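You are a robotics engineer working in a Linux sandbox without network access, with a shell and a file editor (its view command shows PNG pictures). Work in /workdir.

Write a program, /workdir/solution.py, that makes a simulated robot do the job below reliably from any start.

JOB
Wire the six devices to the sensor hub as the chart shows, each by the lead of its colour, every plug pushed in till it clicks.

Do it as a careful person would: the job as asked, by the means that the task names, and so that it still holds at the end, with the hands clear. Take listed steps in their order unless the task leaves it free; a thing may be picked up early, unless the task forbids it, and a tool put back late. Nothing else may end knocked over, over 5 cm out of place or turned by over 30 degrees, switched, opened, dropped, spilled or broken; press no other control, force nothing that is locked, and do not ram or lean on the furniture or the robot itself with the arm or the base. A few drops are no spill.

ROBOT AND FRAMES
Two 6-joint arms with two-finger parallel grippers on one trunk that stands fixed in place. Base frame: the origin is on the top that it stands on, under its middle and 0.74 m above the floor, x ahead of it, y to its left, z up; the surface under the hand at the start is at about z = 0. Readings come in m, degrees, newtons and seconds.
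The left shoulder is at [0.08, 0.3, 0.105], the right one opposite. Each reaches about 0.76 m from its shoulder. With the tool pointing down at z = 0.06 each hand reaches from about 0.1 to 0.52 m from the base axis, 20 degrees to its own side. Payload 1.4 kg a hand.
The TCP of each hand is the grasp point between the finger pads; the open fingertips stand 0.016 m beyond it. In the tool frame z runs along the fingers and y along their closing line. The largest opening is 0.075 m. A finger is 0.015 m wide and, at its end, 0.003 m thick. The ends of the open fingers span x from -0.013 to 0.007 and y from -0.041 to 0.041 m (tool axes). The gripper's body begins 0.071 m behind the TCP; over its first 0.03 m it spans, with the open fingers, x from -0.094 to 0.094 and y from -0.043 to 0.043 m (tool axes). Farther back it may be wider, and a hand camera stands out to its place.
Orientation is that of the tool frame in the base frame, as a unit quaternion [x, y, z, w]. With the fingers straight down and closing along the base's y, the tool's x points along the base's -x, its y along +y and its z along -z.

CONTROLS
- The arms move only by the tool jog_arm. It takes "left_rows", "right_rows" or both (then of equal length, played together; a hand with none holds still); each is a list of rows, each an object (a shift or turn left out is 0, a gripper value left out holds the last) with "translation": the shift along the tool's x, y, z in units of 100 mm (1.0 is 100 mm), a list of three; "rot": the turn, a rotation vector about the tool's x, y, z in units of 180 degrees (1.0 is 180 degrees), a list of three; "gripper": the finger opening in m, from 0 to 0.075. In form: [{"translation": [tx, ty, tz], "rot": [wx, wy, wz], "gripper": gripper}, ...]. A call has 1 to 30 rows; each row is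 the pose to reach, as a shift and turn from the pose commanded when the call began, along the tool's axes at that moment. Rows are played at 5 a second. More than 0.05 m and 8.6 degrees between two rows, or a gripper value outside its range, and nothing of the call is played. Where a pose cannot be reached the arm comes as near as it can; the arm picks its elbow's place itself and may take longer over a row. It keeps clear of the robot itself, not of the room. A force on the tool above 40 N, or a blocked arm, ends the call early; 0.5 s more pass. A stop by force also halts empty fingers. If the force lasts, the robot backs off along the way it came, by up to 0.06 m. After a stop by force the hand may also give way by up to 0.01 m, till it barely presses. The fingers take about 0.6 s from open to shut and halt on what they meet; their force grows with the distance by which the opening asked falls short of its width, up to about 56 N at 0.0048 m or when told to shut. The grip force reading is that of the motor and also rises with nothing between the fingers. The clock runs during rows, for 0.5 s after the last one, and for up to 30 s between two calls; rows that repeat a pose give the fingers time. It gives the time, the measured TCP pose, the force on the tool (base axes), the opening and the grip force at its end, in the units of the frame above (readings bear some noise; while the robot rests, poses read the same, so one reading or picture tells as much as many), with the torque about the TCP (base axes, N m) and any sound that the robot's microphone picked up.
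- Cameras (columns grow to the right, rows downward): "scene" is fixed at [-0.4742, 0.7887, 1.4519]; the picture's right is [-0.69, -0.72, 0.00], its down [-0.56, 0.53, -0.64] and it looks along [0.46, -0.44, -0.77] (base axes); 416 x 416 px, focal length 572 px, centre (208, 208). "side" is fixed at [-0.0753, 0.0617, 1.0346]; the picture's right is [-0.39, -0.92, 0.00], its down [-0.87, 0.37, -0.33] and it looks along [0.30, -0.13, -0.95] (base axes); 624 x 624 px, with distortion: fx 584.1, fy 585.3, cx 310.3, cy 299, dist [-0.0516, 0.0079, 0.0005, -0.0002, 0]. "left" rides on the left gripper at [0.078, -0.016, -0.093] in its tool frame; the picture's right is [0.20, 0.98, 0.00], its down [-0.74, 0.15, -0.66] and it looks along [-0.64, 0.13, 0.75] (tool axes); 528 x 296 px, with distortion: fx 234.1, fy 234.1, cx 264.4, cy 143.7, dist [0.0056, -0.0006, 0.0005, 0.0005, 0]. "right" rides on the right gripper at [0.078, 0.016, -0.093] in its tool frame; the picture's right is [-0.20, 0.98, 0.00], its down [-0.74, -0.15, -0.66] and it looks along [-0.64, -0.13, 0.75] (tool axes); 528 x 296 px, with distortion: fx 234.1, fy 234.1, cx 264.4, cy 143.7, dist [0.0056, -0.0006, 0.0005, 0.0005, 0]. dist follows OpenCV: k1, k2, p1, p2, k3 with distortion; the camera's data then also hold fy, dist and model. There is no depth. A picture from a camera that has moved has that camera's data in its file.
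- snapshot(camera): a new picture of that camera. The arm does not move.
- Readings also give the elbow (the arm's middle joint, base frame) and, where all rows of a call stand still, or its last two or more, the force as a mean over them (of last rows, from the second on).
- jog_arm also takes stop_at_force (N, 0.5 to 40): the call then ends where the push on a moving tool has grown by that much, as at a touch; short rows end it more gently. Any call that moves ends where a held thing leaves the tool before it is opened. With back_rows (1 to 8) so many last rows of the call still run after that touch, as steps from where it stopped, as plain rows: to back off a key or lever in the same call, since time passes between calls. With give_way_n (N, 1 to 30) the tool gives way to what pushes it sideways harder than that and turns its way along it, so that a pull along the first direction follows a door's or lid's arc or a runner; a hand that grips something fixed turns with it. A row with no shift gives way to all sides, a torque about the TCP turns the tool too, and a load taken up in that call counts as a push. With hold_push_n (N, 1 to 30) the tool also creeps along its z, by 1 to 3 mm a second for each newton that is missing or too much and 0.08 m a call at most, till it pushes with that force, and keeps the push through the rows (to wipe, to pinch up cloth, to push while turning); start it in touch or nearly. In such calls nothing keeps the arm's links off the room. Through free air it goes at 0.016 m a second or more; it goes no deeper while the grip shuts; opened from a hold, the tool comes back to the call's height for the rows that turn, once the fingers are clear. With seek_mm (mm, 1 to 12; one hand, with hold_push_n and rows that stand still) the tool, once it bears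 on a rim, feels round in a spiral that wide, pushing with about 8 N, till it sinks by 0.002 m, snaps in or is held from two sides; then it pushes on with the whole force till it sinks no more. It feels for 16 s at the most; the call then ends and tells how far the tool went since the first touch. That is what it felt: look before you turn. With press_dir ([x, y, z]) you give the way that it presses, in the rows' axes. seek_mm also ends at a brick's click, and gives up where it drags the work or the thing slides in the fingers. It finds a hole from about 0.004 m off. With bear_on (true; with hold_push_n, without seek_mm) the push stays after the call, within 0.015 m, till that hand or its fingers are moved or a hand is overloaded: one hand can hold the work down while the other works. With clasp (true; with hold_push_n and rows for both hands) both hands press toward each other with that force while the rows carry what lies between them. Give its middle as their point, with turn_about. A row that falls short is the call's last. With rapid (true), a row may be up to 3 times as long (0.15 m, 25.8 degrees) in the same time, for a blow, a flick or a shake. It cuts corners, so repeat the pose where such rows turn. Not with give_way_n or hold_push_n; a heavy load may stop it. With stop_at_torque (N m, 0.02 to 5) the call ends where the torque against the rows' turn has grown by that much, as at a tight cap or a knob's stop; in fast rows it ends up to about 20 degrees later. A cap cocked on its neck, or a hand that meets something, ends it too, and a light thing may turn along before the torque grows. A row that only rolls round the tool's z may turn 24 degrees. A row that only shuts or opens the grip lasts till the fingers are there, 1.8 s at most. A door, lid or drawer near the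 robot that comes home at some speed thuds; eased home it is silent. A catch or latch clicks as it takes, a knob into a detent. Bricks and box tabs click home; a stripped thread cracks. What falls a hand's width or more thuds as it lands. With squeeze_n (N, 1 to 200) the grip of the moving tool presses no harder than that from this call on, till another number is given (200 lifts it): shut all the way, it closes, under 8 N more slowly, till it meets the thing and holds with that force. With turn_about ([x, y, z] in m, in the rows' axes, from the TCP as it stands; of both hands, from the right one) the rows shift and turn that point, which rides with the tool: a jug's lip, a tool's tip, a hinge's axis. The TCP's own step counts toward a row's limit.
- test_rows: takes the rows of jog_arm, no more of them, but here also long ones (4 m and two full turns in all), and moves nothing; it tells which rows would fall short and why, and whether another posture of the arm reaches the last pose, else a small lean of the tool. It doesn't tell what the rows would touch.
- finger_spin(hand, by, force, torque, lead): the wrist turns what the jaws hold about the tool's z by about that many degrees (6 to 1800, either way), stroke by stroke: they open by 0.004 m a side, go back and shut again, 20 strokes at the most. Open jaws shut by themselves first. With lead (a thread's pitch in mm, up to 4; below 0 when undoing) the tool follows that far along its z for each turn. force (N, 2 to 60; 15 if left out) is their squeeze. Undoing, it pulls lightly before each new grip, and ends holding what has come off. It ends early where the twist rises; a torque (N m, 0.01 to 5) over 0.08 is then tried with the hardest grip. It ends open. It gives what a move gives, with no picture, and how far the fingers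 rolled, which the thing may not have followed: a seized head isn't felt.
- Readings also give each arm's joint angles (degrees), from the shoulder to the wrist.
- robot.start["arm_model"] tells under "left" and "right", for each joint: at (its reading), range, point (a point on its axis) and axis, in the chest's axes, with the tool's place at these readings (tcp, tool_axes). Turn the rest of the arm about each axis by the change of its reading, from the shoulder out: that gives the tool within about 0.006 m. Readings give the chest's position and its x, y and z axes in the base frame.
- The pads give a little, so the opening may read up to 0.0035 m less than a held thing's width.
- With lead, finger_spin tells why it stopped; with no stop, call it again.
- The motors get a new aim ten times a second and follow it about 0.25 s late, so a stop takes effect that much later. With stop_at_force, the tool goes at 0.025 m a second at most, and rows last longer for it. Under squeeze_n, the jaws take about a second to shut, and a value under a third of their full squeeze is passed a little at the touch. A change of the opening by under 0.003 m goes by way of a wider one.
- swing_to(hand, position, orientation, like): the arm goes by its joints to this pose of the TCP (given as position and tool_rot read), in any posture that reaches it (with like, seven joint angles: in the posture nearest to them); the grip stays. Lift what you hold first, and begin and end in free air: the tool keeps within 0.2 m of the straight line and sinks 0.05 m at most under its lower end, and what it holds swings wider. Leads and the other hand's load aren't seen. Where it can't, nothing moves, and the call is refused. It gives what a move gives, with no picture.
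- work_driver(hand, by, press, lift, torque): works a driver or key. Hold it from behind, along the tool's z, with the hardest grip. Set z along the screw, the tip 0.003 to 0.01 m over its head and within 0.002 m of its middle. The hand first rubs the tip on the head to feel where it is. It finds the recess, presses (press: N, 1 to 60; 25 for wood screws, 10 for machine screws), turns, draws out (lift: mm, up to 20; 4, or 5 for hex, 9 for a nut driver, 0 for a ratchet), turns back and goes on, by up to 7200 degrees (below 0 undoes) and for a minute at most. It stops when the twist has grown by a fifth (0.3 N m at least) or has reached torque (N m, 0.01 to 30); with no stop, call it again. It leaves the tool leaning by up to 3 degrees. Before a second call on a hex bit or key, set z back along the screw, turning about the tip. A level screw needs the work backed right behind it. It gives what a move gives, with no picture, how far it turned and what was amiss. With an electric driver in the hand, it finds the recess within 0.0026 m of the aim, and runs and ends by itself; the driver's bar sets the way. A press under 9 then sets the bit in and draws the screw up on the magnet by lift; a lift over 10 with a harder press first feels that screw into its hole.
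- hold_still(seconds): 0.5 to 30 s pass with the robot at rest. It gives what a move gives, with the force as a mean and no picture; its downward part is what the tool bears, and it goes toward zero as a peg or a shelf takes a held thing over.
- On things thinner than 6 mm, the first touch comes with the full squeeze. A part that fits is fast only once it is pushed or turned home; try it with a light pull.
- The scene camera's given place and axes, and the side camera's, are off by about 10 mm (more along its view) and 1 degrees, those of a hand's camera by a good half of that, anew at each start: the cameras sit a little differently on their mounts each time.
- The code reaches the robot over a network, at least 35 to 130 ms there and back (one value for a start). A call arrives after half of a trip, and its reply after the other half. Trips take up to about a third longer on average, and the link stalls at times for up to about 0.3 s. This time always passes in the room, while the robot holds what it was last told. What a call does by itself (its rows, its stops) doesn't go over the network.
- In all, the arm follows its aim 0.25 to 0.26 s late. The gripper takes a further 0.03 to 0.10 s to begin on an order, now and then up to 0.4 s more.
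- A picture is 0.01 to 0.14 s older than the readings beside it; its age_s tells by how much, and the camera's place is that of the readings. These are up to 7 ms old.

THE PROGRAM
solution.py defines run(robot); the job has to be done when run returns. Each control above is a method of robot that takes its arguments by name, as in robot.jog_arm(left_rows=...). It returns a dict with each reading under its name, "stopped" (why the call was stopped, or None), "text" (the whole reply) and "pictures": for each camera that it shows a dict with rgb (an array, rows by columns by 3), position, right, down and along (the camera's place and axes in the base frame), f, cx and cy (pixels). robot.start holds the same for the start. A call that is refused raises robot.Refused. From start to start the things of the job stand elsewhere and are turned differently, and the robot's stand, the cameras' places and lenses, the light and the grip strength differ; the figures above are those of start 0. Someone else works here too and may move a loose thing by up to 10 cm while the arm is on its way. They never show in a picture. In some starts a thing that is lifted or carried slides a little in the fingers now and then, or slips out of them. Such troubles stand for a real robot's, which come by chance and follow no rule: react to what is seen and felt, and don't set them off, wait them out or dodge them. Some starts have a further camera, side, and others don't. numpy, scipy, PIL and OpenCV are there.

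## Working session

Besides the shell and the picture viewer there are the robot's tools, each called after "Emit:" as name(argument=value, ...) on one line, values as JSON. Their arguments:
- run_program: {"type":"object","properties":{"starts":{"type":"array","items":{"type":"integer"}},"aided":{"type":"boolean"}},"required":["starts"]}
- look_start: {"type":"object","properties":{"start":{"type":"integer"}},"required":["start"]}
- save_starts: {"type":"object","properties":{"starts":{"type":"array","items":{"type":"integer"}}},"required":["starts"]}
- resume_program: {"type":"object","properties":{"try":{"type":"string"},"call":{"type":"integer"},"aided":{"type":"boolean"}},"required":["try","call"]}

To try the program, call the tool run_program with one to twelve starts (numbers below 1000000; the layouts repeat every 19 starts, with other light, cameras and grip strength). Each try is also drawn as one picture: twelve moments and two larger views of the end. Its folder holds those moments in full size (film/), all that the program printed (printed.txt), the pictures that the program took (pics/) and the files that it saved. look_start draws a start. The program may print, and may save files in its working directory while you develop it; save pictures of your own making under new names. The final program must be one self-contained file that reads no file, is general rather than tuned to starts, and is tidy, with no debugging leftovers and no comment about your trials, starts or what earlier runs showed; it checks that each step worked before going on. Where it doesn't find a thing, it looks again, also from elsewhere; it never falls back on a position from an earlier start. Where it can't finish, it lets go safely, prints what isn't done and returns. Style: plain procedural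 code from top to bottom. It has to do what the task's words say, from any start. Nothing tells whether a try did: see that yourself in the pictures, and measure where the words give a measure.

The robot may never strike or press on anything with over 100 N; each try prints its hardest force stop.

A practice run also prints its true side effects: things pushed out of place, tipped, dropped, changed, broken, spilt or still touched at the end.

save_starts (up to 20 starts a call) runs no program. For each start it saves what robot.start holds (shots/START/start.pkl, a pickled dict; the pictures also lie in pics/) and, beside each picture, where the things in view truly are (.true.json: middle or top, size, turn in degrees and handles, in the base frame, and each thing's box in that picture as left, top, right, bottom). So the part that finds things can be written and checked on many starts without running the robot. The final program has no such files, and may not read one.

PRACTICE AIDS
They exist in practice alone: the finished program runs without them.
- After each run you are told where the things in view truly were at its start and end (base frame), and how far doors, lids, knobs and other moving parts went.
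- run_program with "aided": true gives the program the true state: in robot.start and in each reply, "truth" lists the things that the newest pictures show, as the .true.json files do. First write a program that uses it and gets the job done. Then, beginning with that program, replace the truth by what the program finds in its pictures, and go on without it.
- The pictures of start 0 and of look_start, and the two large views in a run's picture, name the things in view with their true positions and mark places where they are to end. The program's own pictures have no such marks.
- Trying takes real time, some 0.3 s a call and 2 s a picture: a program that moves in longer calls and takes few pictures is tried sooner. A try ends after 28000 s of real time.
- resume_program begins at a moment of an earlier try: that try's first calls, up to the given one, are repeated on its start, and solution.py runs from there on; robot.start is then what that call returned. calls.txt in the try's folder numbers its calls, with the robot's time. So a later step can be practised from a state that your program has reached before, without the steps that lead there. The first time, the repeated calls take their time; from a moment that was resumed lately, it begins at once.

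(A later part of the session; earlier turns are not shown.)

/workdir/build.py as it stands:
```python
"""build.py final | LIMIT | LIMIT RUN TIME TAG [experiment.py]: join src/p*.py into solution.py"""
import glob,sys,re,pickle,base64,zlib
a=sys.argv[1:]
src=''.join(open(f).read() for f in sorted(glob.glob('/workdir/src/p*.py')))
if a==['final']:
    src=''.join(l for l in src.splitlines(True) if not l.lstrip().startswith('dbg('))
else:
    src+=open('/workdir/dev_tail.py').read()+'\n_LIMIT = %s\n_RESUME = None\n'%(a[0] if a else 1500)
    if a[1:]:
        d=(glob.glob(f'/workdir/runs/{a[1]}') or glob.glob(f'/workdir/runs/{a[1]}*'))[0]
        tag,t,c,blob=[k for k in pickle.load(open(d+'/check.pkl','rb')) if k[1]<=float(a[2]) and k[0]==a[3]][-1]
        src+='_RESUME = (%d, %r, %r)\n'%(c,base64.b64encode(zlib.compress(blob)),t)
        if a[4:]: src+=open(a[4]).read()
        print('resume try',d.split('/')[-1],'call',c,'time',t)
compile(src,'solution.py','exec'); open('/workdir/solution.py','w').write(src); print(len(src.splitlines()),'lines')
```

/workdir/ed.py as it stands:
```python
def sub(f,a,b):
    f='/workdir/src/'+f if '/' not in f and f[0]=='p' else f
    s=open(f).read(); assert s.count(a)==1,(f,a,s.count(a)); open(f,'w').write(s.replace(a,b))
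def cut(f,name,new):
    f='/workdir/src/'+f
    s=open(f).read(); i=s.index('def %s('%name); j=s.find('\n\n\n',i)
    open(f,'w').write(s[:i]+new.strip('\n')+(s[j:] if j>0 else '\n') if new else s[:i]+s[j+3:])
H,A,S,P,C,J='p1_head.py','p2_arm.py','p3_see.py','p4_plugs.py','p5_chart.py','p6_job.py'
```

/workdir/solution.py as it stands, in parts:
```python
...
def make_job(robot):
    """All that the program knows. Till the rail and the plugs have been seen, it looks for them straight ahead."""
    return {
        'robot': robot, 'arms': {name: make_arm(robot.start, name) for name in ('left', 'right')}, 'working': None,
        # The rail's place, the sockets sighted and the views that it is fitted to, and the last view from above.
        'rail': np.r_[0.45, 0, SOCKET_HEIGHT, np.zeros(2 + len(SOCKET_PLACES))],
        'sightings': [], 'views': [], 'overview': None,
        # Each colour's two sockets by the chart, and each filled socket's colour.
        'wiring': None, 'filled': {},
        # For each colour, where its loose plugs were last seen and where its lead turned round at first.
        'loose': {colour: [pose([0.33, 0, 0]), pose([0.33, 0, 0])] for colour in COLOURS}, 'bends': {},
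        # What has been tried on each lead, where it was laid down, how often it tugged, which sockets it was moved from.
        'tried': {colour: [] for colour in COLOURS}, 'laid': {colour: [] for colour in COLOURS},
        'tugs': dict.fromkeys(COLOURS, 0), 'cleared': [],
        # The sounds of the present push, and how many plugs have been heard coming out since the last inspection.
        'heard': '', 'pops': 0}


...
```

```bash
cd /workdir && python3 - <<'E'
from ed import *
sub(J,"# What has been tried on each lead, where it was laid down, how often it tugged, which sockets it was moved from.","# What has been tried on each lead, where it was laid, how often it tugged, and the sockets it made way for.")
E
python3 lint.py; python3 build.py final; sed -n 1,135p solution.py
```

```text
shadows finger_corners z
shadows finger_corners x
shadows finger_corners y
shadows route z
shadows route x
shadows route y
shadows to_pixels x
shadows to_pixels y
shadows find_rings z
shadows find_rings y
shadows flattened z
shadows flattened y
shadows chart_evidence z
shadows look_from z
shadows survey z
shadows survey x
shadows survey y
shadows look_down x
shadows look_down y
shadows search x
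shadows search y
shadows clearance z
shadows raised z
shadows raised x
shadows raised y
shadows lift_clear z
shadows lift_clear x
shadows lift_clear y
shadows arch y
shadows best_order move
unused top set()
long []
1715 lines
"""Wire six devices to a sensor hub as the chart behind it shows.

The hand cameras find the sockets, read the chart and find the plugs. Each plug
is gripped from behind as it lies, carried to its socket, lined up by sight and
pushed in till it clicks. Lengths are in metres and poses are 4x4 matrices in
the base frame. A plug's frame has x along its pin; a socket's has x into it.
"""
import itertools

import cv2
import numpy as np
from scipy import ndimage
from scipy.optimize import least_squares, linear_sum_assignment
from scipy.spatial.transform import Rotation

MM = 0.001
DEG = np.pi / 180

# The sockets from left to right: three devices, the hub's six ports, three devices.
SOCKET_PLACES = np.array([374, 284, 194, 105, 63, 21, -21, -63, -105, -194, -284, -374]) * MM
HUB_PORTS = range(3, 9)
DEVICES = (0, 1, 2, 9, 10, 11)
SOCKET_HEIGHT = 35 * MM
# How high the hub, the devices and the last device stand, up to so far from the rail's middle.
RAIL_SPANS, RAIL_TOPS = np.array([140, 320, 450]) * MM, np.array([72, 122, 165, -50]) * MM

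# From the rail's middle, how far ahead the chart stands and how far to the right the partition.
ROOM_AHEAD, ROOM_RIGHT = 0.085, 0.575
# How far the hand keeps from the camera mast, which stands at the origin.
MAST_RADIUS = 0.08

# The two lines of a device's label, from its socket.
LABEL_LINES, LABEL_HALF = np.array([(41, 27), (27, 13)]) * MM, 29 * MM

# The chart leans behind the hub, with a row for each port: a line of the lead's colour and the device's name.
CHART_FOOT, CHART_LEAN = (0.09, 0, 0.045), 20 * DEG
CHART_ROWS = np.linspace(0.195, 0.018, 6)
CHART_LINES, CHART_NAMES = (0.15, -0.02), (-0.015, -0.205)

# Viewpoints for either arm: back from the rail, out from its middle, height, yaw, tilt and roll.
SURVEY_VIEWS = [(0.17, 0.05, 0.16, 0, 55, 0), (0.10, 0.0, 0.075, 0, 39, -20), (0.15, 0.14, 0.075, 30, 39, 0),
                (0.10, 0.22, 0.075, 0, 39, 0), (0.12, 0.34, 0.075, -25, 39, 0),
                (0.15, 0.35, 0.14, 0, 5, 0), (0.15, 0.11, 0.14, 0, 5, 0)]
CHART_VIEWS = [(0.13, 0.11, 0.2, 0, 55, 0), (0.10, 0.29, 0.09, 0, 45, 0), (0.12, 0.02, 0.18, 0, 50, 0),
               (0.10, 0.38, 0.09, 0, 45, 0), (0.10, 0.19, 0.09, 0, 45, 0)]
# Views across the table, as (out from the middle, yaw), that show what lies back near the arms.
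REAR_VIEWS = [(0.4, 90), (0.24, 90), (0.3, -90), (0.1, -90)]

# A plug as cylinders (from, to, radius) along its axis, measured from its middle.
PLUG_SLEEVE = np.array([[-35, -25, 2.1], [-25, -21.3, 3.0], [-21.3, -17.6, 3.6],
                        [-17.6, -14, 4.15], [-14, 7.5, 7.0]]) * MM
PLUG_METAL = np.array([[7.5, 16, 6.9], [16, 24.5, 2.4]]) * MM
CABLE_ROOM = np.array([[-60, -36, 4.5]]) * MM
OWN_CABLE = np.array([[-45, -25, 4], [-90, -45, 8]]) * MM
PLUG_RADIUS, PLUG_FOOT, PIN_END, PIN_DEPTH = 7 * MM, 15 * MM, 25 * MM, 9 * MM
# How far a plug may be taken from its seated twin with the cable still slack.
TETHER = 0.34
# How far the hand lags once a cable pulls on it, and how far it may while it draws a lead out from under others.
TUG, HAUL = 0.011, 0.03
# How high a plug is held for its lead to hang free, and for its twin to touch the table.
HANGING, TOUCHING = 0.62, 0.51

# How far a plug may be from a guess: along, aside, up, yaw and dip.
LYING_SPREAD = np.array([15 * MM, 15 * MM, 1 * MM, 30 * DEG, 2 * DEG])
HOVER_SPREAD = np.array([10 * MM, 10 * MM, 0, 10 * DEG, 8 * DEG])
GRIPPED_SPREAD = np.array([0, 0, 1.5 * MM, 0, 2 * DEG])
CARRIED_SPREAD = np.array([0, 0, 2 * MM, 0, 0])
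# The guesses for how far a plug's nose is down, if it doesn't look flat.
DIPS = np.array([20, 33]) * DEG

# Hue (degrees) and saturation of the leads. Grey is told by its bluish cast.
HUES = {'orange': (25, 0.80), 'yellow': (50, 0.76), 'green': (132, 0.60),
        'blue': (223, 0.73), 'purple': (268, 0.59)}
COLOURS = (*HUES, 'grey')

# A finger as cross-sections in tool axes: z, least x, greatest x, thickness.
FINGER = np.array([[16, -4, 7, 3], [-5, -19, 7, 7], [-44, -48, 8, 25], [-58, -65, 9, 29]]) * MM
FINGERTIP = np.array([6, 1.7, 15.3]) * MM
FINGER_ENDS = np.array([[7, 0, 16], [-4, 0, 16]]) * MM
GRIPPER_BODY = np.array([[x, y, z] for x in (-94, 9) for y in (-43, 43) for z in (-71, -101)]) * MM
CAMERA_BODY = np.array([[100, y, z] for y in (-38, 38) for z in (-72, -114)]) * MM
WRIST = np.array([[x, y, -240] for x in (-50, 50) for y in (-50, 50)]) * MM
PAD = np.array([1.2, 0, 10.5]) * MM
GRIP_TILT, GRIP_BACK = 39, 5.5 * MM
WIDE, NARROW, SLIM = 0.075, 0.025, 0.022
TIP_CLEARANCE, HOVER, LOW = 1.2 * MM, 50 * MM, 0.085

# Where the fingers may come down along a plug, how wide, and how much clutter that is worth.
# From ahead they slide back to the plug. From behind they take it by its tail, to lay it down in the clear.
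ENTRIES = [(0, NARROW, 0), (-0.017, 0.016, 18), (-0.03, 0.014, 20), (-0.045, 0.016, 28), (-0.065, 0.025, 50),
           (0.026, 0.012, 35), (0.042, 0.003, 42)]
# Grips as (yaw, tilt), the first being the one that can plug in.
GRIPS = [(0, GRIP_TILT), (0, 20), (0, 5), (180, 5), (180, 20), (180, GRIP_TILT)]

# Where the pin is aimed from a socket's middle, try by try, as it tends to slide down when it meets the face.
AIMS = np.array([(0, 1), (0, -2.5), (0, 5.5), (3.5, 1), (-3.5, 1), (0, -7)]) * MM
# If the pin meets the face that much later than it should, the plug has shifted in the fingers.
SLIPPED = 12 * MM
# How much more the hand leans back, jam by jam.
LEANS = np.array([0, 5, 8]) * DEG
# The hand's tilts, try by try, for pressing a seated plug home. Leaning back keeps it off the tall devices.
PRESS_TILTS = (44, GRIP_TILT)
# The stages of a push: newtons, and how far the pin must have gone in before.
PUSHES = [(9, 0), (16, 0), (19, 5.5 * MM), (22, 7 * MM)]

# After how many setbacks in a row a lead's seated end is moved, and after how many attempts the job is given up.
RETHINK, PATIENCE = 7, 160

# The joints, from the shoulder out: play through friction, and stiffness in N m / rad.
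JOINT_PLAY = np.array([0.06, 0.13, 0.15, 0.45, 0.45, 0.48]) * DEG
JOINT_STIFFNESS = np.array([300, 300, 300, 11, 11, 11])
ARM_ERRORS = 22


# ---------------------------------------------------------------- geometry

def turned(vector):
    return cv2.Rodrigues(np.asarray(vector, float))[0]


def pose(position=(0, 0, 0), axes=np.eye(3)):
    result = np.eye(4)
    result[:3, :3], result[:3, 3] = axes, position
    return result


def nudged(start, twist):
    return pose(start[:3, 3] + twist[:3], turned(twist[3:]) @ start[:3, :3])


def twist_between(start, end):
    turn = Rotation.from_matrix(end[:3, :3] @ start[:3, :3].T).as_rotvec()
    return np.r_[end[:3, 3] - start[:3, 3], turn]
```

```bash
cd /workdir && cp -r src src_v044 && cp solution.py final_044.py
```

```text
(no output)
```

Emit:
run_program(starts=[200,201,202,203,204,205,206,207,208,209,210,211])

```text
start 200: the program ran to its end; ended at 1001 s after 811 calls; force stops 1, the hardest at 40 N; side effects: none; picture: runs/044_start200/film.png
truly, at the start (base frame, m): grey lead middle [0.236, 0.185, 0.004]; grey plug middle [0.356, 0.215, 0.007], turned -92.0 degrees; grey plug middle [0.36, 0.145, 0.007], turned -95.0 degrees; yellow lead middle [0.234, 0.058, 0.003]; yellow plug middle [0.36, 0.043, 0.007], turned -111.0 degrees; yellow plug middle [0.336, -0.017, 0.007], turned -111.0 degrees; orange lead middle [0.312, 0.258, 0.003]; orange plug middle [0.401, 0.351, 0.007], turned -58.0 degrees; orange plug middle [0.432, 0.294, 0.007], turned -58.0 degrees; blue lead middle [0.212, -0.18, 0.003]; blue plug middle [0.335, -0.209, 0.007], turned -118.0 degrees; blue plug middle [0.305, -0.265, 0.007], turned -118.0 degrees; green lead middle [0.282, -0.417, 0.003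]; green plug middle [0.397, -0.363, 0.007], turned -80.0 degrees; green plug middle [0.408, -0.427, 0.007], turned -80.0 degrees; purple lead middle [0.297, -0.228, 0.009]
truly, at the end (base frame, m): grey lead middle [0.368, 0.171, 0.021]; grey plug middle [0.455, 0.336, 0.034], turned -88.0 degrees; grey plug middle [0.455, 0.025, 0.035], turned -90.0 degrees; yellow lead middle [0.363, 0.144, 0.017]; yellow plug middle [0.455, 0.067, 0.034], turned -91.0 degrees; yellow plug middle [0.455, 0.246, 0.034], turned -89.0 degrees; orange lead middle [0.366, 0.089, 0.018]; orange plug middle [0.455, -0.058, 0.035], turned 86.0 degrees; orange plug middle [0.455, 0.157, 0.034], turned -91.0 degrees; blue lead middle [0.357, -0.147, 0.021]; blue plug middle [0.455, -0.017, 0.035], turned -89.0 degrees; blue plug middle [0.455, -0.233, 0.035], turned -90.0 degrees; green lead middle [0.356, -0.234, 0.022]; green plug middle [0.455, -0.323, 0.035], turned -90.0 degrees; green plug middle [0.455, -0.143, 0.035], turned -90.0 degrees; purple lead middle [0.37, -0.242, 0.023]

start 201: the program ran to its end; ended at 1172 s after 1007 calls; force stops 1, the hardest at 40 N; side effects: none; picture: runs/044_start201/film.png
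truly, at the start (base frame, m): grey lead middle [0.252, 0.242, 0.003]; grey plug middle [0.374, 0.277, 0.007], turned -89.0 degrees; grey plug middle [0.376, 0.213, 0.007], turned -89.0 degrees; yellow lead middle [0.209, 0.124, 0.003]; yellow plug middle [0.334, 0.146, 0.007], turned -95.0 degrees; yellow plug middle [0.329, 0.082, 0.007], turned -95.0 degrees; orange lead middle [0.239, 0.347, 0.003]; orange plug middle [0.358, 0.391, 0.007], turned -84.0 degrees; orange plug middle [0.364, 0.328, 0.007], turned -84.0 degrees; blue lead middle [0.281, -0.182, 0.003]; blue plug middle [0.383, -0.107, 0.007], turned -68.0 degrees; blue plug middle [0.406, -0.166, 0.007], turned -68.0 degrees; green lead middle [0.277, -0.343, 0.003]; green plug middle [0.377, -0.265, 0.007], turned -67.0 degrees; green plug middle [0.402, -0.324, 0.007], turned -67.0 degrees; purple lead middle [0.229, 0.027, 0.003]
truly, at the end (base frame, m): grey lead middle [0.37, 0.273, 0.02]; grey plug middle [0.455, 0.437, 0.035], turned -89.0 degrees; grey plug middle [0.455, 0.125, 0.035], turned -90.0 degrees; yellow lead middle [0.382, 0.297, 0.026]; yellow plug middle [0.455, 0.167, 0.035], turned -90.0 degrees; yellow plug middle [0.455, 0.347, 0.035], turned -90.0 degrees; orange lead middle [0.379, 0.196, 0.035]; orange plug middle [0.455, 0.042, 0.035], turned -93.0 degrees; orange plug middle [0.455, 0.257, 0.035], turned -89.0 degrees; blue lead middle [0.346, -0.028, 0.016]; blue plug middle [0.455, 0.083, 0.035], turned -90.0 degrees; blue plug middle [0.455, -0.133, 0.034], turned -91.0 degrees; green lead middle [0.36, -0.133, 0.018]; green plug middle [0.455, -0.223, 0.035], turned -90.0 degrees; green plug middle [0.455, -0.043, 0.035], turned -89.0 degrees; purple lead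 middle [0.367, -0.154, 0.021]

start 202: the program ran to its end; ended at 1143 s after 964 calls; force stops 2, the hardest at 46 N; side effects: none; picture: runs/044_start202/film.png
truly, at the start (base frame, m): grey lead middle [0.194, 0.114, 0.004]; grey plug middle [0.319, 0.153, 0.007], turned -86.0 degrees; grey plug middle [0.312, 0.1, 0.007], turned -79.0 degrees; yellow lead middle [0.227, 0.047, 0.004]; yellow plug middle [0.353, 0.032, 0.007], turned -111.0 degrees; yellow plug middle [0.331, -0.024, 0.007], turned -115.0 degrees; orange lead middle [0.296, 0.239, 0.003]; orange plug middle [0.375, 0.338, 0.007], turned -53.0 degrees; orange plug middle [0.414, 0.287, 0.007], turned -53.0 degrees; blue lead middle [0.158, -0.15, 0.003]; blue plug middle [0.284, -0.162, 0.007], turned -110.0 degrees; blue plug middle [0.262, -0.222, 0.007], turned -110.0 degrees; green lead middle [0.21, -0.341, 0.003]; green plug middle [0.336, -0.358, 0.007], turned -112.0 degrees; green plug middle [0.311, -0.417, 0.007], turned -112.0 degrees; purple lead middle [0.278, -0.04, 0.003]
truly, at the end (base frame, m): grey lead middle [0.367, 0.176, 0.02]; grey plug middle [0.455, 0.337, 0.034], turned -90.0 degrees; grey plug middle [0.455, 0.025, 0.035], turned -91.0 degrees; yellow lead middle [0.425, 0.203, 0.021]; yellow plug middle [0.455, 0.067, 0.034], turned -89.0 degrees; yellow plug middle [0.455, 0.247, 0.035], turned -90.0 degrees; orange lead middle [0.372, 0.056, 0.022]; orange plug middle [0.455, -0.059, 0.035], turned -90.0 degrees; orange plug middle [0.455, 0.157, 0.035], turned -89.0 degrees; blue lead middle [0.344, -0.124, 0.016]; blue plug middle [0.455, -0.017, 0.034], turned -89.0 degrees; blue plug middle [0.455, -0.233, 0.035],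 turned -91.0 degrees; green lead middle [0.362, -0.231, 0.014]; green plug middle [0.454, -0.323, 0.034], turned -90.0 degrees; green plug middle [0.454, -0.143, 0.034], turned -90.0 degrees; purple lead middle [0.374, -0.256, 0.026]

start 203: the program ran to its end; ended at 1405 s after 1151 calls; force stops 2, the hardest at 40 N; side effects: none; picture: runs/044_start203/film.png
truly, at the start (base frame, m): grey lead middle [0.253, 0.019, 0.004]; grey plug middle [0.378, 0.043, 0.007], turned -94.0 degrees; grey plug middle [0.373, -0.021, 0.007], turned -94.0 degrees; yellow lead middle [0.267, -0.022, 0.003]; yellow plug middle [0.39, 0.01, 0.007], turned -90.0 degrees; yellow plug middle [0.39, -0.054, 0.007], turned -90.0 degrees; orange lead middle [0.288, 0.117, 0.003]; orange plug middle [0.388, 0.195, 0.007], turned -67.0 degrees; orange plug middle [0.413, 0.136, 0.007], turned -67.0 degrees; blue lead middle [0.298, -0.338, 0.003]; blue plug middle [0.389, -0.249, 0.007], turned -60.0 degrees; blue plug middle [0.421, -0.305, 0.007], turned -60.0 degrees; green lead middle [0.258, -0.445, 0.003]; green plug middle [0.376, -0.398, 0.007], turned -83.0 degrees; green plug middle [0.384, -0.462, 0.007], turned -83.0 degrees; purple lead middle [0.225, -0.143, 0.003]
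truly, at the end (base frame, m): grey lead middle [0.392, 0.129, 0.03]; grey plug middle [0.455, 0.287, 0.035], turned 90.0 degrees; grey plug middle [0.455, -0.025, 0.035], turned -91.0 degrees; yellow lead middle [0.369, 0.096, 0.028]; yellow plug middle [0.455, 0.017, 0.035], turned -90.0 degrees; yellow plug middle [0.455, 0.197, 0.035], turned -90.0 degrees; orange lead middle [0.361, 0.01, 0.032]; orange plug middle [0.455, -0.109, 0.035], turned -90.0 degrees; orange plug middle [0.455, 0.107, 0.035], turned -90.0 degrees; blue lead middle [0.344, -0.175, 0.017]; blue plug middle [0.455, -0.067, 0.035], turned -90.0 degrees; blue plug middle [0.455, -0.283, 0.035], turned -90.0 degrees; green lead middle [0.358, -0.284, 0.018]; green plug middle [0.455, -0.373, 0.035], turned -90.0 degrees; green plug middle [0.455, -0.193, 0.034], turned -90.0 degrees; purple lead middle [0.372, -0.304, 0.029]

start 204: the program ran to its end; ended at 1123 s after 945 calls; force stops 0; side effects: none; picture: runs/044_start204/film.png
truly, at the start (base frame, m): grey lead middle [0.294, 0.209, 0.003]; grey plug middle [0.385, 0.299, 0.007], turned -57.0 degrees; grey plug middle [0.412, 0.245, 0.007], turned -59.0 degrees; yellow lead middle [0.237, 0.137, 0.005]; yellow plug middle [0.358, 0.147, 0.007], turned -100.0 degrees; yellow plug middle [0.358, 0.085, 0.007], turned -102.0 degrees; orange lead middle [0.259, 0.458, 0.003]; orange plug middle [0.376, 0.411, 0.007], turned -127.0 degrees; orange plug middle [0.338, 0.359, 0.007], turned -127.0 degrees; blue lead middle [0.293, -0.136, 0.004]; blue plug middle [0.418, -0.115, 0.007], turned -95.0 degrees; blue plug middle [0.412, -0.178, 0.007], turned -96.0 degrees; green lead middle [0.193, -0.123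, 0.003]; green plug middle [0.319, -0.139, 0.007], turned -112.0 degrees; green plug middle [0.294, -0.199, 0.007], turned -112.0 degrees; purple lead middle [0.278, -0.027, 0.003]
truly, at the end (base frame, m): grey lead middle [0.378, 0.274, 0.024]; grey plug middle [0.455, 0.437, 0.035], turned -91.0 degrees; grey plug middle [0.455, 0.125, 0.035], turned -90.0 degrees; yellow lead middle [0.358, 0.25, 0.017]; yellow plug middle [0.455, 0.167, 0.035], turned -90.0 degrees; yellow plug middle [0.455, 0.347, 0.035], turned -90.0 degrees; orange lead middle [0.351, 0.164, 0.028]; orange plug middle [0.455, 0.041, 0.035], turned -90.0 degrees; orange plug middle [0.455, 0.257, 0.034], turned -89.0 degrees; blue lead middle [0.354, -0.047, 0.024]; blue plug middle [0.455, -0.133, 0.035], turned -91.0 degrees; blue plug middle [0.455, 0.083, 0.034], turned -89.0 degrees; green lead middle [0.35, -0.108, 0.017]; green plug middle [0.455, -0.043, 0.035], turned -91.0 degrees; green plug middle [0.454, -0.222, 0.034], turned -92.0 degrees; purple lead middle [0.366, -0.157, 0.022]

start 205: the program ran to its end; ended at 902 s after 772 calls; force stops 1, the hardest at 40 N; side effects: none; picture: runs/044_start205/film.png
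truly, at the start (base frame, m): grey lead middle [0.213, 0.21, 0.003]; grey plug middle [0.339, 0.199, 0.007], turned -110.0 degrees; grey plug middle [0.318, 0.139, 0.007], turned -110.0 degrees; yellow lead middle [0.283, 0.095, 0.003]; yellow plug middle [0.409, 0.105, 0.007], turned -100.0 degrees; yellow plug middle [0.398, 0.042, 0.007], turned -100.0 degrees; orange lead middle [0.289, 0.299, 0.003]; orange plug middle [0.404, 0.351, 0.007], turned -80.0 degrees; orange plug middle [0.415, 0.288, 0.007], turned -80.0 degrees; blue lead middle [0.245, -0.15, 0.006]; blue plug middle [0.364, -0.177, 0.007], turned -119.0 degrees; blue plug middle [0.339, -0.242, 0.007], turned -121.0 degrees; green lead middle [0.2, -0.433, 0.003]; green plug middle [0.303, -0.36, 0.007], turned -69.0 degrees; green plug middle [0.326, -0.42, 0.007], turned -69.0 degrees; purple lead middle [0.254, -0.117, 0.004]
truly, at the end (base frame, m): grey lead middle [0.365, 0.181, 0.022]; grey plug middle [0.455, 0.337, 0.035], turned -90.0 degrees; grey plug middle [0.455, 0.026, 0.035], turned -92.0 degrees; yellow lead middle [0.34, 0.156, 0.015]; yellow plug middle [0.455, 0.247, 0.035], turned -90.0 degrees; yellow plug middle [0.455, 0.067, 0.035], turned -90.0 degrees; orange lead middle [0.362, 0.05, 0.026]; orange plug middle [0.455, -0.059, 0.035], turned -90.0 degrees; orange plug middle [0.455, 0.157, 0.035], turned -90.0 degrees; blue lead middle [0.37, -0.154, 0.027]; blue plug middle [0.455, -0.017, 0.035], turned -89.0 degrees; blue plug middle [0.455, -0.233, 0.035], turned -90.0 degrees; green lead middle [0.359, -0.23, 0.017]; green plug middle [0.455, -0.323, 0.034], turned -91.0 degrees; green plug middle [0.455, -0.143, 0.034], turned -90.0 degrees; purple lead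 middle [0.376, -0.25, 0.025]

start 206: the program ran to its end; ended at 958 s after 827 calls; force stops 0; side effects: none; picture: runs/044_start206/film.png
truly, at the start (base frame, m): grey lead middle [0.301, 0.256, 0.003]; grey plug middle [0.422, 0.217, 0.007], turned -123.0 degrees; grey plug middle [0.387, 0.163, 0.007], turned -123.0 degrees; yellow lead middle [0.239, 0.119, 0.003]; yellow plug middle [0.365, 0.103, 0.007], turned -112.0 degrees; yellow plug middle [0.341, 0.044, 0.007], turned -112.0 degrees; orange lead middle [0.294, 0.379, 0.003]; orange plug middle [0.42, 0.362, 0.007], turned -112.0 degrees; orange plug middle [0.396, 0.303, 0.007], turned -112.0 degrees; blue lead middle [0.241, -0.141, 0.003]; blue plug middle [0.365, -0.169, 0.007], turned -117.0 degrees; blue plug middle [0.335, -0.226, 0.007], turned -117.0 degrees; green lead middle [0.291, -0.269, 0.003]; green plug middle [0.418, -0.234, 0.007], turned -100.0 degrees; green plug middle [0.406, -0.298, 0.007], turned -100.0 degrees; purple lead middle [0.297, -0.005, 0.003]
truly, at the end (base frame, m): grey lead middle [0.379, 0.224, 0.024]; grey plug middle [0.455, 0.387, 0.035], turned -90.0 degrees; grey plug middle [0.455, 0.075, 0.035], turned -90.0 degrees; yellow lead middle [0.358, 0.2, 0.017]; yellow plug middle [0.455, 0.117, 0.034], turned -90.0 degrees; yellow plug middle [0.455, 0.297, 0.034], turned -90.0 degrees; orange lead middle [0.351, 0.115, 0.03]; orange plug middle [0.455, -0.009, 0.035], turned -90.0 degrees; orange plug middle [0.455, 0.207, 0.034], turned -89.0 degrees; blue lead middle [0.361, -0.075, 0.027]; blue plug middle [0.455, -0.183, 0.035], turned -91.0 degrees; blue plug middle [0.455, 0.033, 0.034], turned -89.0 degrees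; green lead middle [0.343, -0.198, 0.017]; green plug middle [0.455, -0.093, 0.034], turned -90.0 degrees; green plug middle [0.455, -0.273, 0.035], turned -90.0 degrees; purple lead middle [0.365, -0.205, 0.021]

start 207: the program ran to its end; ended at 912 s after 733 calls; force stops 0; side effects: none; picture: runs/044_start207/film.png
truly, at the start (base frame, m): grey lead middle [0.255, 0.142, 0.004]; grey plug middle [0.369, 0.201, 0.007], turned -76.0 degrees; grey plug middle [0.379, 0.138, 0.007], turned -80.0 degrees; yellow lead middle [0.277, 0.08, 0.004]; yellow plug middle [0.403, 0.051, 0.007], turned -115.0 degrees; yellow plug middle [0.369, -0.002, 0.007], turned -117.0 degrees; orange lead middle [0.294, 0.324, 0.003]; orange plug middle [0.413, 0.369, 0.007], turned -83.0 degrees; orange plug middle [0.42, 0.306, 0.007], turned -83.0 degrees; blue lead middle [0.24, -0.259, 0.003]; blue plug middle [0.342, -0.184, 0.007], turned -68.0 degrees; blue plug middle [0.365, -0.244, 0.007], turned -68.0 degrees; green lead middle [0.298, -0.364, 0.003]; green plug middle [0.423, -0.343, 0.007], turned -95.0 degrees; green plug middle [0.418, -0.407, 0.007], turned -95.0 degrees; purple lead middle [0.292, -0.018, 0.003]
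truly, at the end (base frame, m): grey lead middle [0.367, 0.18, 0.018]; grey plug middle [0.455, 0.337, 0.035], turned -90.0 degrees; grey plug middle [0.455, 0.025, 0.035], turned -90.0 degrees; yellow lead middle [0.359, 0.149, 0.02]; yellow plug middle [0.455, 0.067, 0.035], turned -90.0 degrees; yellow plug middle [0.455, 0.247, 0.035], turned -89.0 degrees; orange lead middle [0.351, 0.064, 0.031]; orange plug middle [0.455, -0.059, 0.035], turned -90.0 degrees; orange plug middle [0.455, 0.157, 0.034], turned -89.0 degrees; blue lead middle [0.345, -0.125, 0.015]; blue plug middle [0.455, -0.017, 0.035], turned -90.0 degrees; blue plug middle [0.455, -0.233, 0.035], turned -91.0 degrees; green lead middle [0.358, -0.234, 0.018]; green plug middle [0.455, -0.323, 0.035], turned -90.0 degrees; green plug middle [0.455, -0.143, 0.035], turned -90.0 degrees; purple lead middle [0.371, -0.255, 0.029]

start 208: the program ran to its end; ended at 1079 s after 873 calls; force stops 0; side effects: none; picture: runs/044_start208/film.png
truly, at the start (base frame, m): grey lead middle [0.236, 0.155, 0.005]; grey plug middle [0.342, 0.231, 0.007], turned -68.0 degrees; grey plug middle [0.358, 0.168, 0.007], turned -66.0 degrees; yellow lead middle [0.26, 0.148, 0.005]; yellow plug middle [0.379, 0.096, 0.007], turned -125.0 degrees; yellow plug middle [0.333, 0.047, 0.007], turned -129.0 degrees; orange lead middle [0.298, 0.212, 0.004]; orange plug middle [0.404, 0.282, 0.007], turned -71.0 degrees; orange plug middle [0.424, 0.223, 0.007], turned -73.0 degrees; blue lead middle [0.251, -0.216, 0.004]; blue plug middle [0.345, -0.136, 0.007], turned -64.0 degrees; blue plug middle [0.377, -0.192, 0.007], turned -64.0 degrees; green lead middle [0.253, -0.309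, 0.004]; green plug middle [0.379, -0.327, 0.007], turned -112.0 degrees; green plug middle [0.354, -0.385, 0.007], turned -112.0 degrees; purple lead middle [0.283, 0.003, 0.003]
truly, at the end (base frame, m): grey lead middle [0.366, 0.228, 0.019]; grey plug middle [0.455, 0.387, 0.035], turned -90.0 degrees; grey plug middle [0.455, 0.075, 0.035], turned -90.0 degrees; yellow lead middle [0.377, 0.182, 0.025]; yellow plug middle [0.455, 0.117, 0.035], turned -91.0 degrees; yellow plug middle [0.455, 0.297, 0.035], turned -91.0 degrees; orange lead middle [0.355, 0.102, 0.025]; orange plug middle [0.455, -0.009, 0.035], turned -90.0 degrees; orange plug middle [0.455, 0.207, 0.034], turned -89.0 degrees; blue lead middle [0.359, -0.105, 0.021]; blue plug middle [0.455, 0.033, 0.034], turned -90.0 degrees; blue plug middle [0.455, -0.183, 0.035], turned -89.0 degrees; green lead middle [0.358, -0.18, 0.022]; green plug middle [0.455, -0.273, 0.035], turned -90.0 degrees; green plug middle [0.455, -0.093, 0.035], turned -89.0 degrees; purple lead middle [0.37, -0.193, 0.027]

start 209: the program ran to its end; ended at 1370 s after 1106 calls; force stops 2, the hardest at 46 N; side effects: none; picture: runs/044_start209/film.png
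truly, at the start (base frame, m): grey lead middle [0.224, 0.185, 0.003]; grey plug middle [0.345, 0.223, 0.007], turned -88.0 degrees; grey plug middle [0.348, 0.159, 0.007], turned -88.0 degrees; yellow lead middle [0.211, 0.069, 0.004]; yellow plug middle [0.337, 0.093, 0.007], turned -95.0 degrees; yellow plug middle [0.329, 0.024, 0.007], turned -91.0 degrees; orange lead middle [0.22, 0.319, 0.003]; orange plug middle [0.334, 0.373, 0.007], turned -79.0 degrees; orange plug middle [0.347, 0.31, 0.007], turned -79.0 degrees; blue lead middle [0.197, -0.149, 0.003]; blue plug middle [0.317, -0.186, 0.007], turned -122.0 degrees; blue plug middle [0.284, -0.241, 0.007], turned -122.0 degrees; green lead middle [0.213, -0.401, 0.003]; green plug middle [0.318, -0.33, 0.007], turned -70.0 degrees; green plug middle [0.339, -0.39, 0.007], turned -70.0 degrees; purple lead middle [0.259, 0.001, 0.003]
truly, at the end (base frame, m): grey lead middle [0.319, 0.229, 0.02]; grey plug middle [0.405, 0.387, 0.035], turned -90.0 degrees; grey plug middle [0.405, 0.075, 0.035], turned -91.0 degrees; yellow lead middle [0.317, 0.205, 0.021]; yellow plug middle [0.405, 0.117, 0.035], turned -91.0 degrees; yellow plug middle [0.405, 0.297, 0.035], turned -90.0 degrees; orange lead middle [0.302, 0.11, 0.025]; orange plug middle [0.405, -0.009, 0.035], turned -91.0 degrees; orange plug middle [0.405, 0.207, 0.034], turned -90.0 degrees; blue lead middle [0.329, -0.107, 0.023]; blue plug middle [0.405, -0.183, 0.035], turned -90.0 degrees; blue plug middle [0.405, 0.033, 0.035], turned -90.0 degrees; green lead middle [0.306, -0.184, 0.019]; green plug middle [0.405, -0.273, 0.035], turned -90.0 degrees; green plug middle [0.405, -0.093, 0.035], turned -90.0 degrees; purple lead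 middle [0.334, -0.202, 0.025]

start 210: the program ran to its end; ended at 1525 s after 1181 calls; force stops 1, the hardest at 40 N; side effects: none; picture: runs/044_start210/film.png
truly, at the start (base frame, m): grey lead middle [0.175, 0.083, 0.003]; grey plug middle [0.262, 0.158, 0.007], turned -69.0 degrees; grey plug middle [0.29, 0.141, 0.007], turned -52.0 degrees; yellow lead middle [0.179, -0.015, 0.005]; yellow plug middle [0.3, 0.01, 0.007], turned 106.0 degrees; yellow plug middle [0.29, -0.049, 0.008], turned 64.0 degrees; orange lead middle [0.241, 0.283, 0.003]; orange plug middle [0.368, 0.292, 0.007], turned -100.0 degrees; orange plug middle [0.356, 0.229, 0.007], turned -100.0 degrees; blue lead middle [0.24, -0.281, 0.005]; blue plug middle [0.364, -0.244, 0.007], turned -83.0 degrees; blue plug middle [0.36, -0.302, 0.007], turned -87.0 degrees; green lead middle [0.191, -0.361, 0.004]; green plug middle [0.308, -0.404, 0.007], turned -122.0 degrees; green plug middle [0.274, -0.458, 0.007], turned -125.0 degrees; purple lead middle [0.252, -0.171, 0.003]
truly, at the end (base frame, m): grey lead middle [0.316, 0.122, 0.028]; grey plug middle [0.405, 0.287, 0.035], turned -89.0 degrees; grey plug middle [0.405, -0.024, 0.035], turned -92.0 degrees; yellow lead middle [0.318, 0.1, 0.026]; yellow plug middle [0.405, 0.017, 0.035], turned 90.0 degrees; yellow plug middle [0.405, 0.197, 0.035], turned 90.0 degrees; orange lead middle [0.328, 0.023, 0.033]; orange plug middle [0.405, -0.109, 0.035], turned -90.0 degrees; orange plug middle [0.405, 0.107, 0.034], turned -90.0 degrees; blue lead middle [0.295, -0.175, 0.015]; blue plug middle [0.405, -0.067, 0.035], turned -90.0 degrees; blue plug middle [0.405, -0.283, 0.035], turned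 -90.0 degrees; green lead middle [0.326, -0.281, 0.025]; green plug middle [0.405, -0.373, 0.035], turned -90.0 degrees; green plug middle [0.405, -0.193, 0.035], turned -90.0 degrees; purple lead middle [0.317, -0.302, 0.02]

start 211: the program ran to its end; ended at 945 s after 780 calls; force stops 0; side effects: none; picture: runs/044_start211/film.png
truly, at the start (base frame, m): grey lead middle [0.229, 0.125, 0.003]; grey plug middle [0.331, 0.201, 0.007], turned -68.0 degrees; grey plug middle [0.355, 0.142, 0.007], turned -68.0 degrees; yellow lead middle [0.231, -0.026, 0.004]; yellow plug middle [0.336, 0.046, 0.007], turned -68.0 degrees; yellow plug middle [0.357, -0.015, 0.007], turned -70.0 degrees; orange lead middle [0.25, 0.3, 0.003]; orange plug middle [0.373, 0.333, 0.007], turned -89.0 degrees; orange plug middle [0.373, 0.269, 0.007], turned -89.0 degrees; blue lead middle [0.256, -0.175, 0.003]; blue plug middle [0.38, -0.201, 0.007], turned -116.0 degrees; blue plug middle [0.351, -0.258, 0.007], turned -116.0 degrees; green lead middle [0.296, -0.382, 0.003]; green plug middle [0.409, -0.324, 0.007], turned -77.0 degrees; green plug middle [0.423, -0.387, 0.007], turned -77.0 degrees; purple lead middle [0.284, -0.093, 0.004]
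truly, at the end (base frame, m): grey lead middle [0.365, 0.172, 0.028]; grey plug middle [0.454, 0.336, 0.034], turned -88.0 degrees; grey plug middle [0.455, 0.025, 0.035], turned -90.0 degrees; yellow lead middle [0.385, 0.128, 0.037]; yellow plug middle [0.455, 0.067, 0.035], turned -90.0 degrees; yellow plug middle [0.455, 0.247, 0.035], turned -90.0 degrees; orange lead middle [0.368, 0.063, 0.028]; orange plug middle [0.455, -0.059, 0.035], turned -90.0 degrees; orange plug middle [0.455, 0.157, 0.035], turned -90.0 degrees; blue lead middle [0.344, -0.125, 0.018]; blue plug middle [0.455, -0.017, 0.035], turned -90.0 degrees; blue plug middle [0.455, -0.233, 0.035], turned -91.0 degrees; green lead middle [0.373, -0.237, 0.022]; green plug middle [0.455, -0.323, 0.035], turned -90.0 degrees; green plug middle [0.455, -0.143, 0.035], turned -90.0 degrees; purple lead middle [0.365, -0.255, 0.017]
```

```bash
cd /workdir; cmp solution.py final_044.py && echo same; ls runs | grep 044; ls runs/044_start200*; ls runs/044_start200*/pics | tail -20
```

```text
same
044_start200
044_start201
044_start202
044_start203
044_start204
044_start205
044_start206
044_start207
044_start208
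044_start209
044_start210
044_start211
calls.txt
film
film.png
pics
printed.txt
solution.py
670_right.json
670_right.png
673_right.json
673_right.png
677_right.json
677_right.png
696_right.json
696_right.png
714_left.json
714_left.png
716_left.json
716_left.png
718_left.json
718_left.png
721_right.json
721_right.png
723_right.json
723_right.png
725_right.json
725_right.png
```

```bash
cd /workdir; ls runs/044_start200/film; tail -30 runs/044_start200/calls.txt | cut -c1-250; grep -n "^def " solution.py
```

```text
00_0s.png
01_38s.png
02_77s.png
03_125s.png
04_174s.png
05_240s.png
06_331s.png
07_457s.png
08_596s.png
09_735s.png
10_862s.png
11_1001s.png
782 959.6 s jog_arm
783 960.8 s jog_arm
784 961.6 s jog_arm
785 963.6 s jog_arm
786 964.8 s jog_arm
787 966.2 s jog_arm
788 968.5 s jog_arm
789 970.5 s jog_arm
790 971.6 s jog_arm
791 972.9 s jog_arm
792 974.9 s jog_arm
793 975.6 s jog_arm
794 976.6 s jog_arm
795 977.4 s jog_arm
796 979.6 s jog_arm
797 980.9 s jog_arm
798 982.3 s jog_arm
799 984.5 s jog_arm
800 986.5 s jog_arm
801 987.8 s jog_arm
802 989.0 s jog_arm
803 990.9 s jog_arm
804 991.7 s jog_arm
805 992.8 s jog_arm
806 993.6 s jog_arm
807 995.8 s jog_arm
808 997.0 s jog_arm
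809 998.4 s jog_arm
810 1000.5 s jog_arm
811 1001.4 s jog_arm
117:def turned(vector):
121:def pose(position=(0, 0, 0), axes=np.eye(3)):
127:def nudged(start, twist):
131:def twist_between(start, end):
136:def placed(frame, points):
140:def attitude(yaw=0, tilt=0, roll=0):
146:def yaw_of(frame):
150:def level(position, yaw):
156:def make_arm(start, name):
179:def read_pose(arm, reply):
184:def take_readings(arm, reply):
193:def chain(arm, angles):
205:def error_twists(tool, jacobian):
216:def true_chain(arm, angles):
222:def hand_pose(arm):
226:def solve(arm, goal, angles):
239:def strain(arm, goal):
252:def trace(arm, goals, pace):
268:def start_afresh(arm):
273:def listen(job, reply):
280:def play(job, arm, commands):
302:def get_clear(job, arm):
312:def follow(job, arm, goals, pace=0.03, rest=0):
330:def move(job, arm, goals, pace=0.03, rest=3, touching=False):
346:def settle(job, arm, goal, within=1.0 * MM, pace=0.015, tries=4):
357:def set_fingers(job, arm, opening):
362:def lean_on(job, arm, goal, point, force):
373:def keeps_pushing(job, arm):
382:def finger_corners(gap, side):
388:def route(job, arm, goal):
404:def travel(job, arm, goal, pace=0.03, rest=3):
408:def carry(job, arm, colour, goals, limit=TUG):
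425:def park(job, arm):
431:def picture_pose(picture):
436:def make_lens(picture):
448:def to_pixels(lens, local):
460:def project(lens, eye, points):
464:def sample(image, pixels):
469:def eye_of(view):
474:def hand_mask(arm, gap):
487:def look(job, arm):
497:def find_fingertips(arm, views):
526:def socket_points(rail):
532:def socket_frame(job, socket):
536:def ring_likeness(image, step):
548:def find_rings(view, face):
568:def recognise_rail(view):
589:def calibrate(job):
620:def empty_sockets(job, view, leeway=0):
635:def sight_sockets(job, view, afresh=False):
666:def colour_maps(rgb, plain):
694:def study(job, view):
709:def outline_distance(rays, origin, plug, parts):
725:def plug_patch(view, colour, plug, margin):
745:def plug_misses(patch, plug, bloat=0.0):
754:def fit_plug(views, colour, guess, spread):
780:def same_plug(one, other):
785:def is_seated(job, view, colour, plug):
796:def trailing(view, colour, plug):
806:def find_plugs(job, view, colour):
836:def flattened(view, frame, left, right, top, bottom, step):
843:def ink_of(image, stroke):
849:def label_words(job, socket):
866:def word_likeness(ink, word):
873:def chart_evidence(job):
892:def pairing(scores):
903:def read_chart(job):
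918:def take_turn(job, arm):
925:def look_from(job, arm, viewpoint):
936:def bend_of(plug):
941:def note_plugs(job, view, wanted=None):
959:def survey(job, arm):
983:def look_down(job, x, y, yaw=0):
1002:def search(job, colour, start):
1023:def clearance(job, tool, gap):
1034:def has_room(job, arm, tool, limit=0.95):
1040:def gripping_pose(plug, yaw=0, tilt=GRIP_TILT, along=0):
1047:def usual_hold(tilt=GRIP_TILT):
1053:def clutter(views, poses, colour, along, opening):
1079:def choose_grip(job, colour, plug, socket):
1095:def choose_entry(job, arm, views, poses, colour, grip, foremost):
1109:def held_pose(job, view, colour, held, spread):
1116:def is_snagged(view, colour, held):
1125:def holding(arm):
1129:def pinching(arm):
1133:def dipped(plug, dip):
1138:def near_fit(view, colour, plug):
1147:def refined(plug, near):
1153:def close_on(job, arm, plug, grip, along, opening):
1172:def slide(job, arm, way):
1189:def pick_up(job, arm, colour, plug, grip, foremost):
1231:def below(job, socket, plug):
1237:def strewn(view, colour, spots):
1245:def spot_below(job, arm, held):
1253:def choose_spot(job, arm, colour, held, socket):
1285:def put_down(job, arm, colour, held, socket):
1306:def raised(arm, x, y, z):
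1313:def lift_clear(job, arm, colour, held, socket):
1331:def plugging_pose(job, socket, held, roll, depth, shift=(0, 0)):
1337:def best_roll(job, arm, socket, held):
1345:def arch(job, arm, twin, lane):
1358:def take_aim(job, arm, colour, socket, held, side):
1374:def push_home(job, arm, socket, held, shift, face):
1411:def let_go(job, arm):
1416:def plug_in(job, arm, colour, socket, held):
1443:def deliver(job, arm, colour, socket, held, direct):
1456:def is_hooked(job, colour):
1465:def connect(job, colour, place, socket, aside=False, stuck=False):
1492:def seize(job, arm, socket, tilt=GRIP_TILT):
1505:def work_plug(job, arm, socket, forces, sound):
1517:def handiest(job, sockets):
1526:def change_ends(job, colour):
1544:def passes(plug, lane, other):
1549:def moves_of(job, colour):
1561:def cable_course(job, colour, moves):
1575:def covers(course, plug):
1581:def hindrance(job, colour, plug, socket, first, other, rest):
1596:def best_order(job):
1616:def strike_off(job, view):
1624:def inspect(job):
1647:def next_move(job, setbacks):
1660:def wire_up(job):
1684:def make_job(robot):
1702:def run(robot):
```

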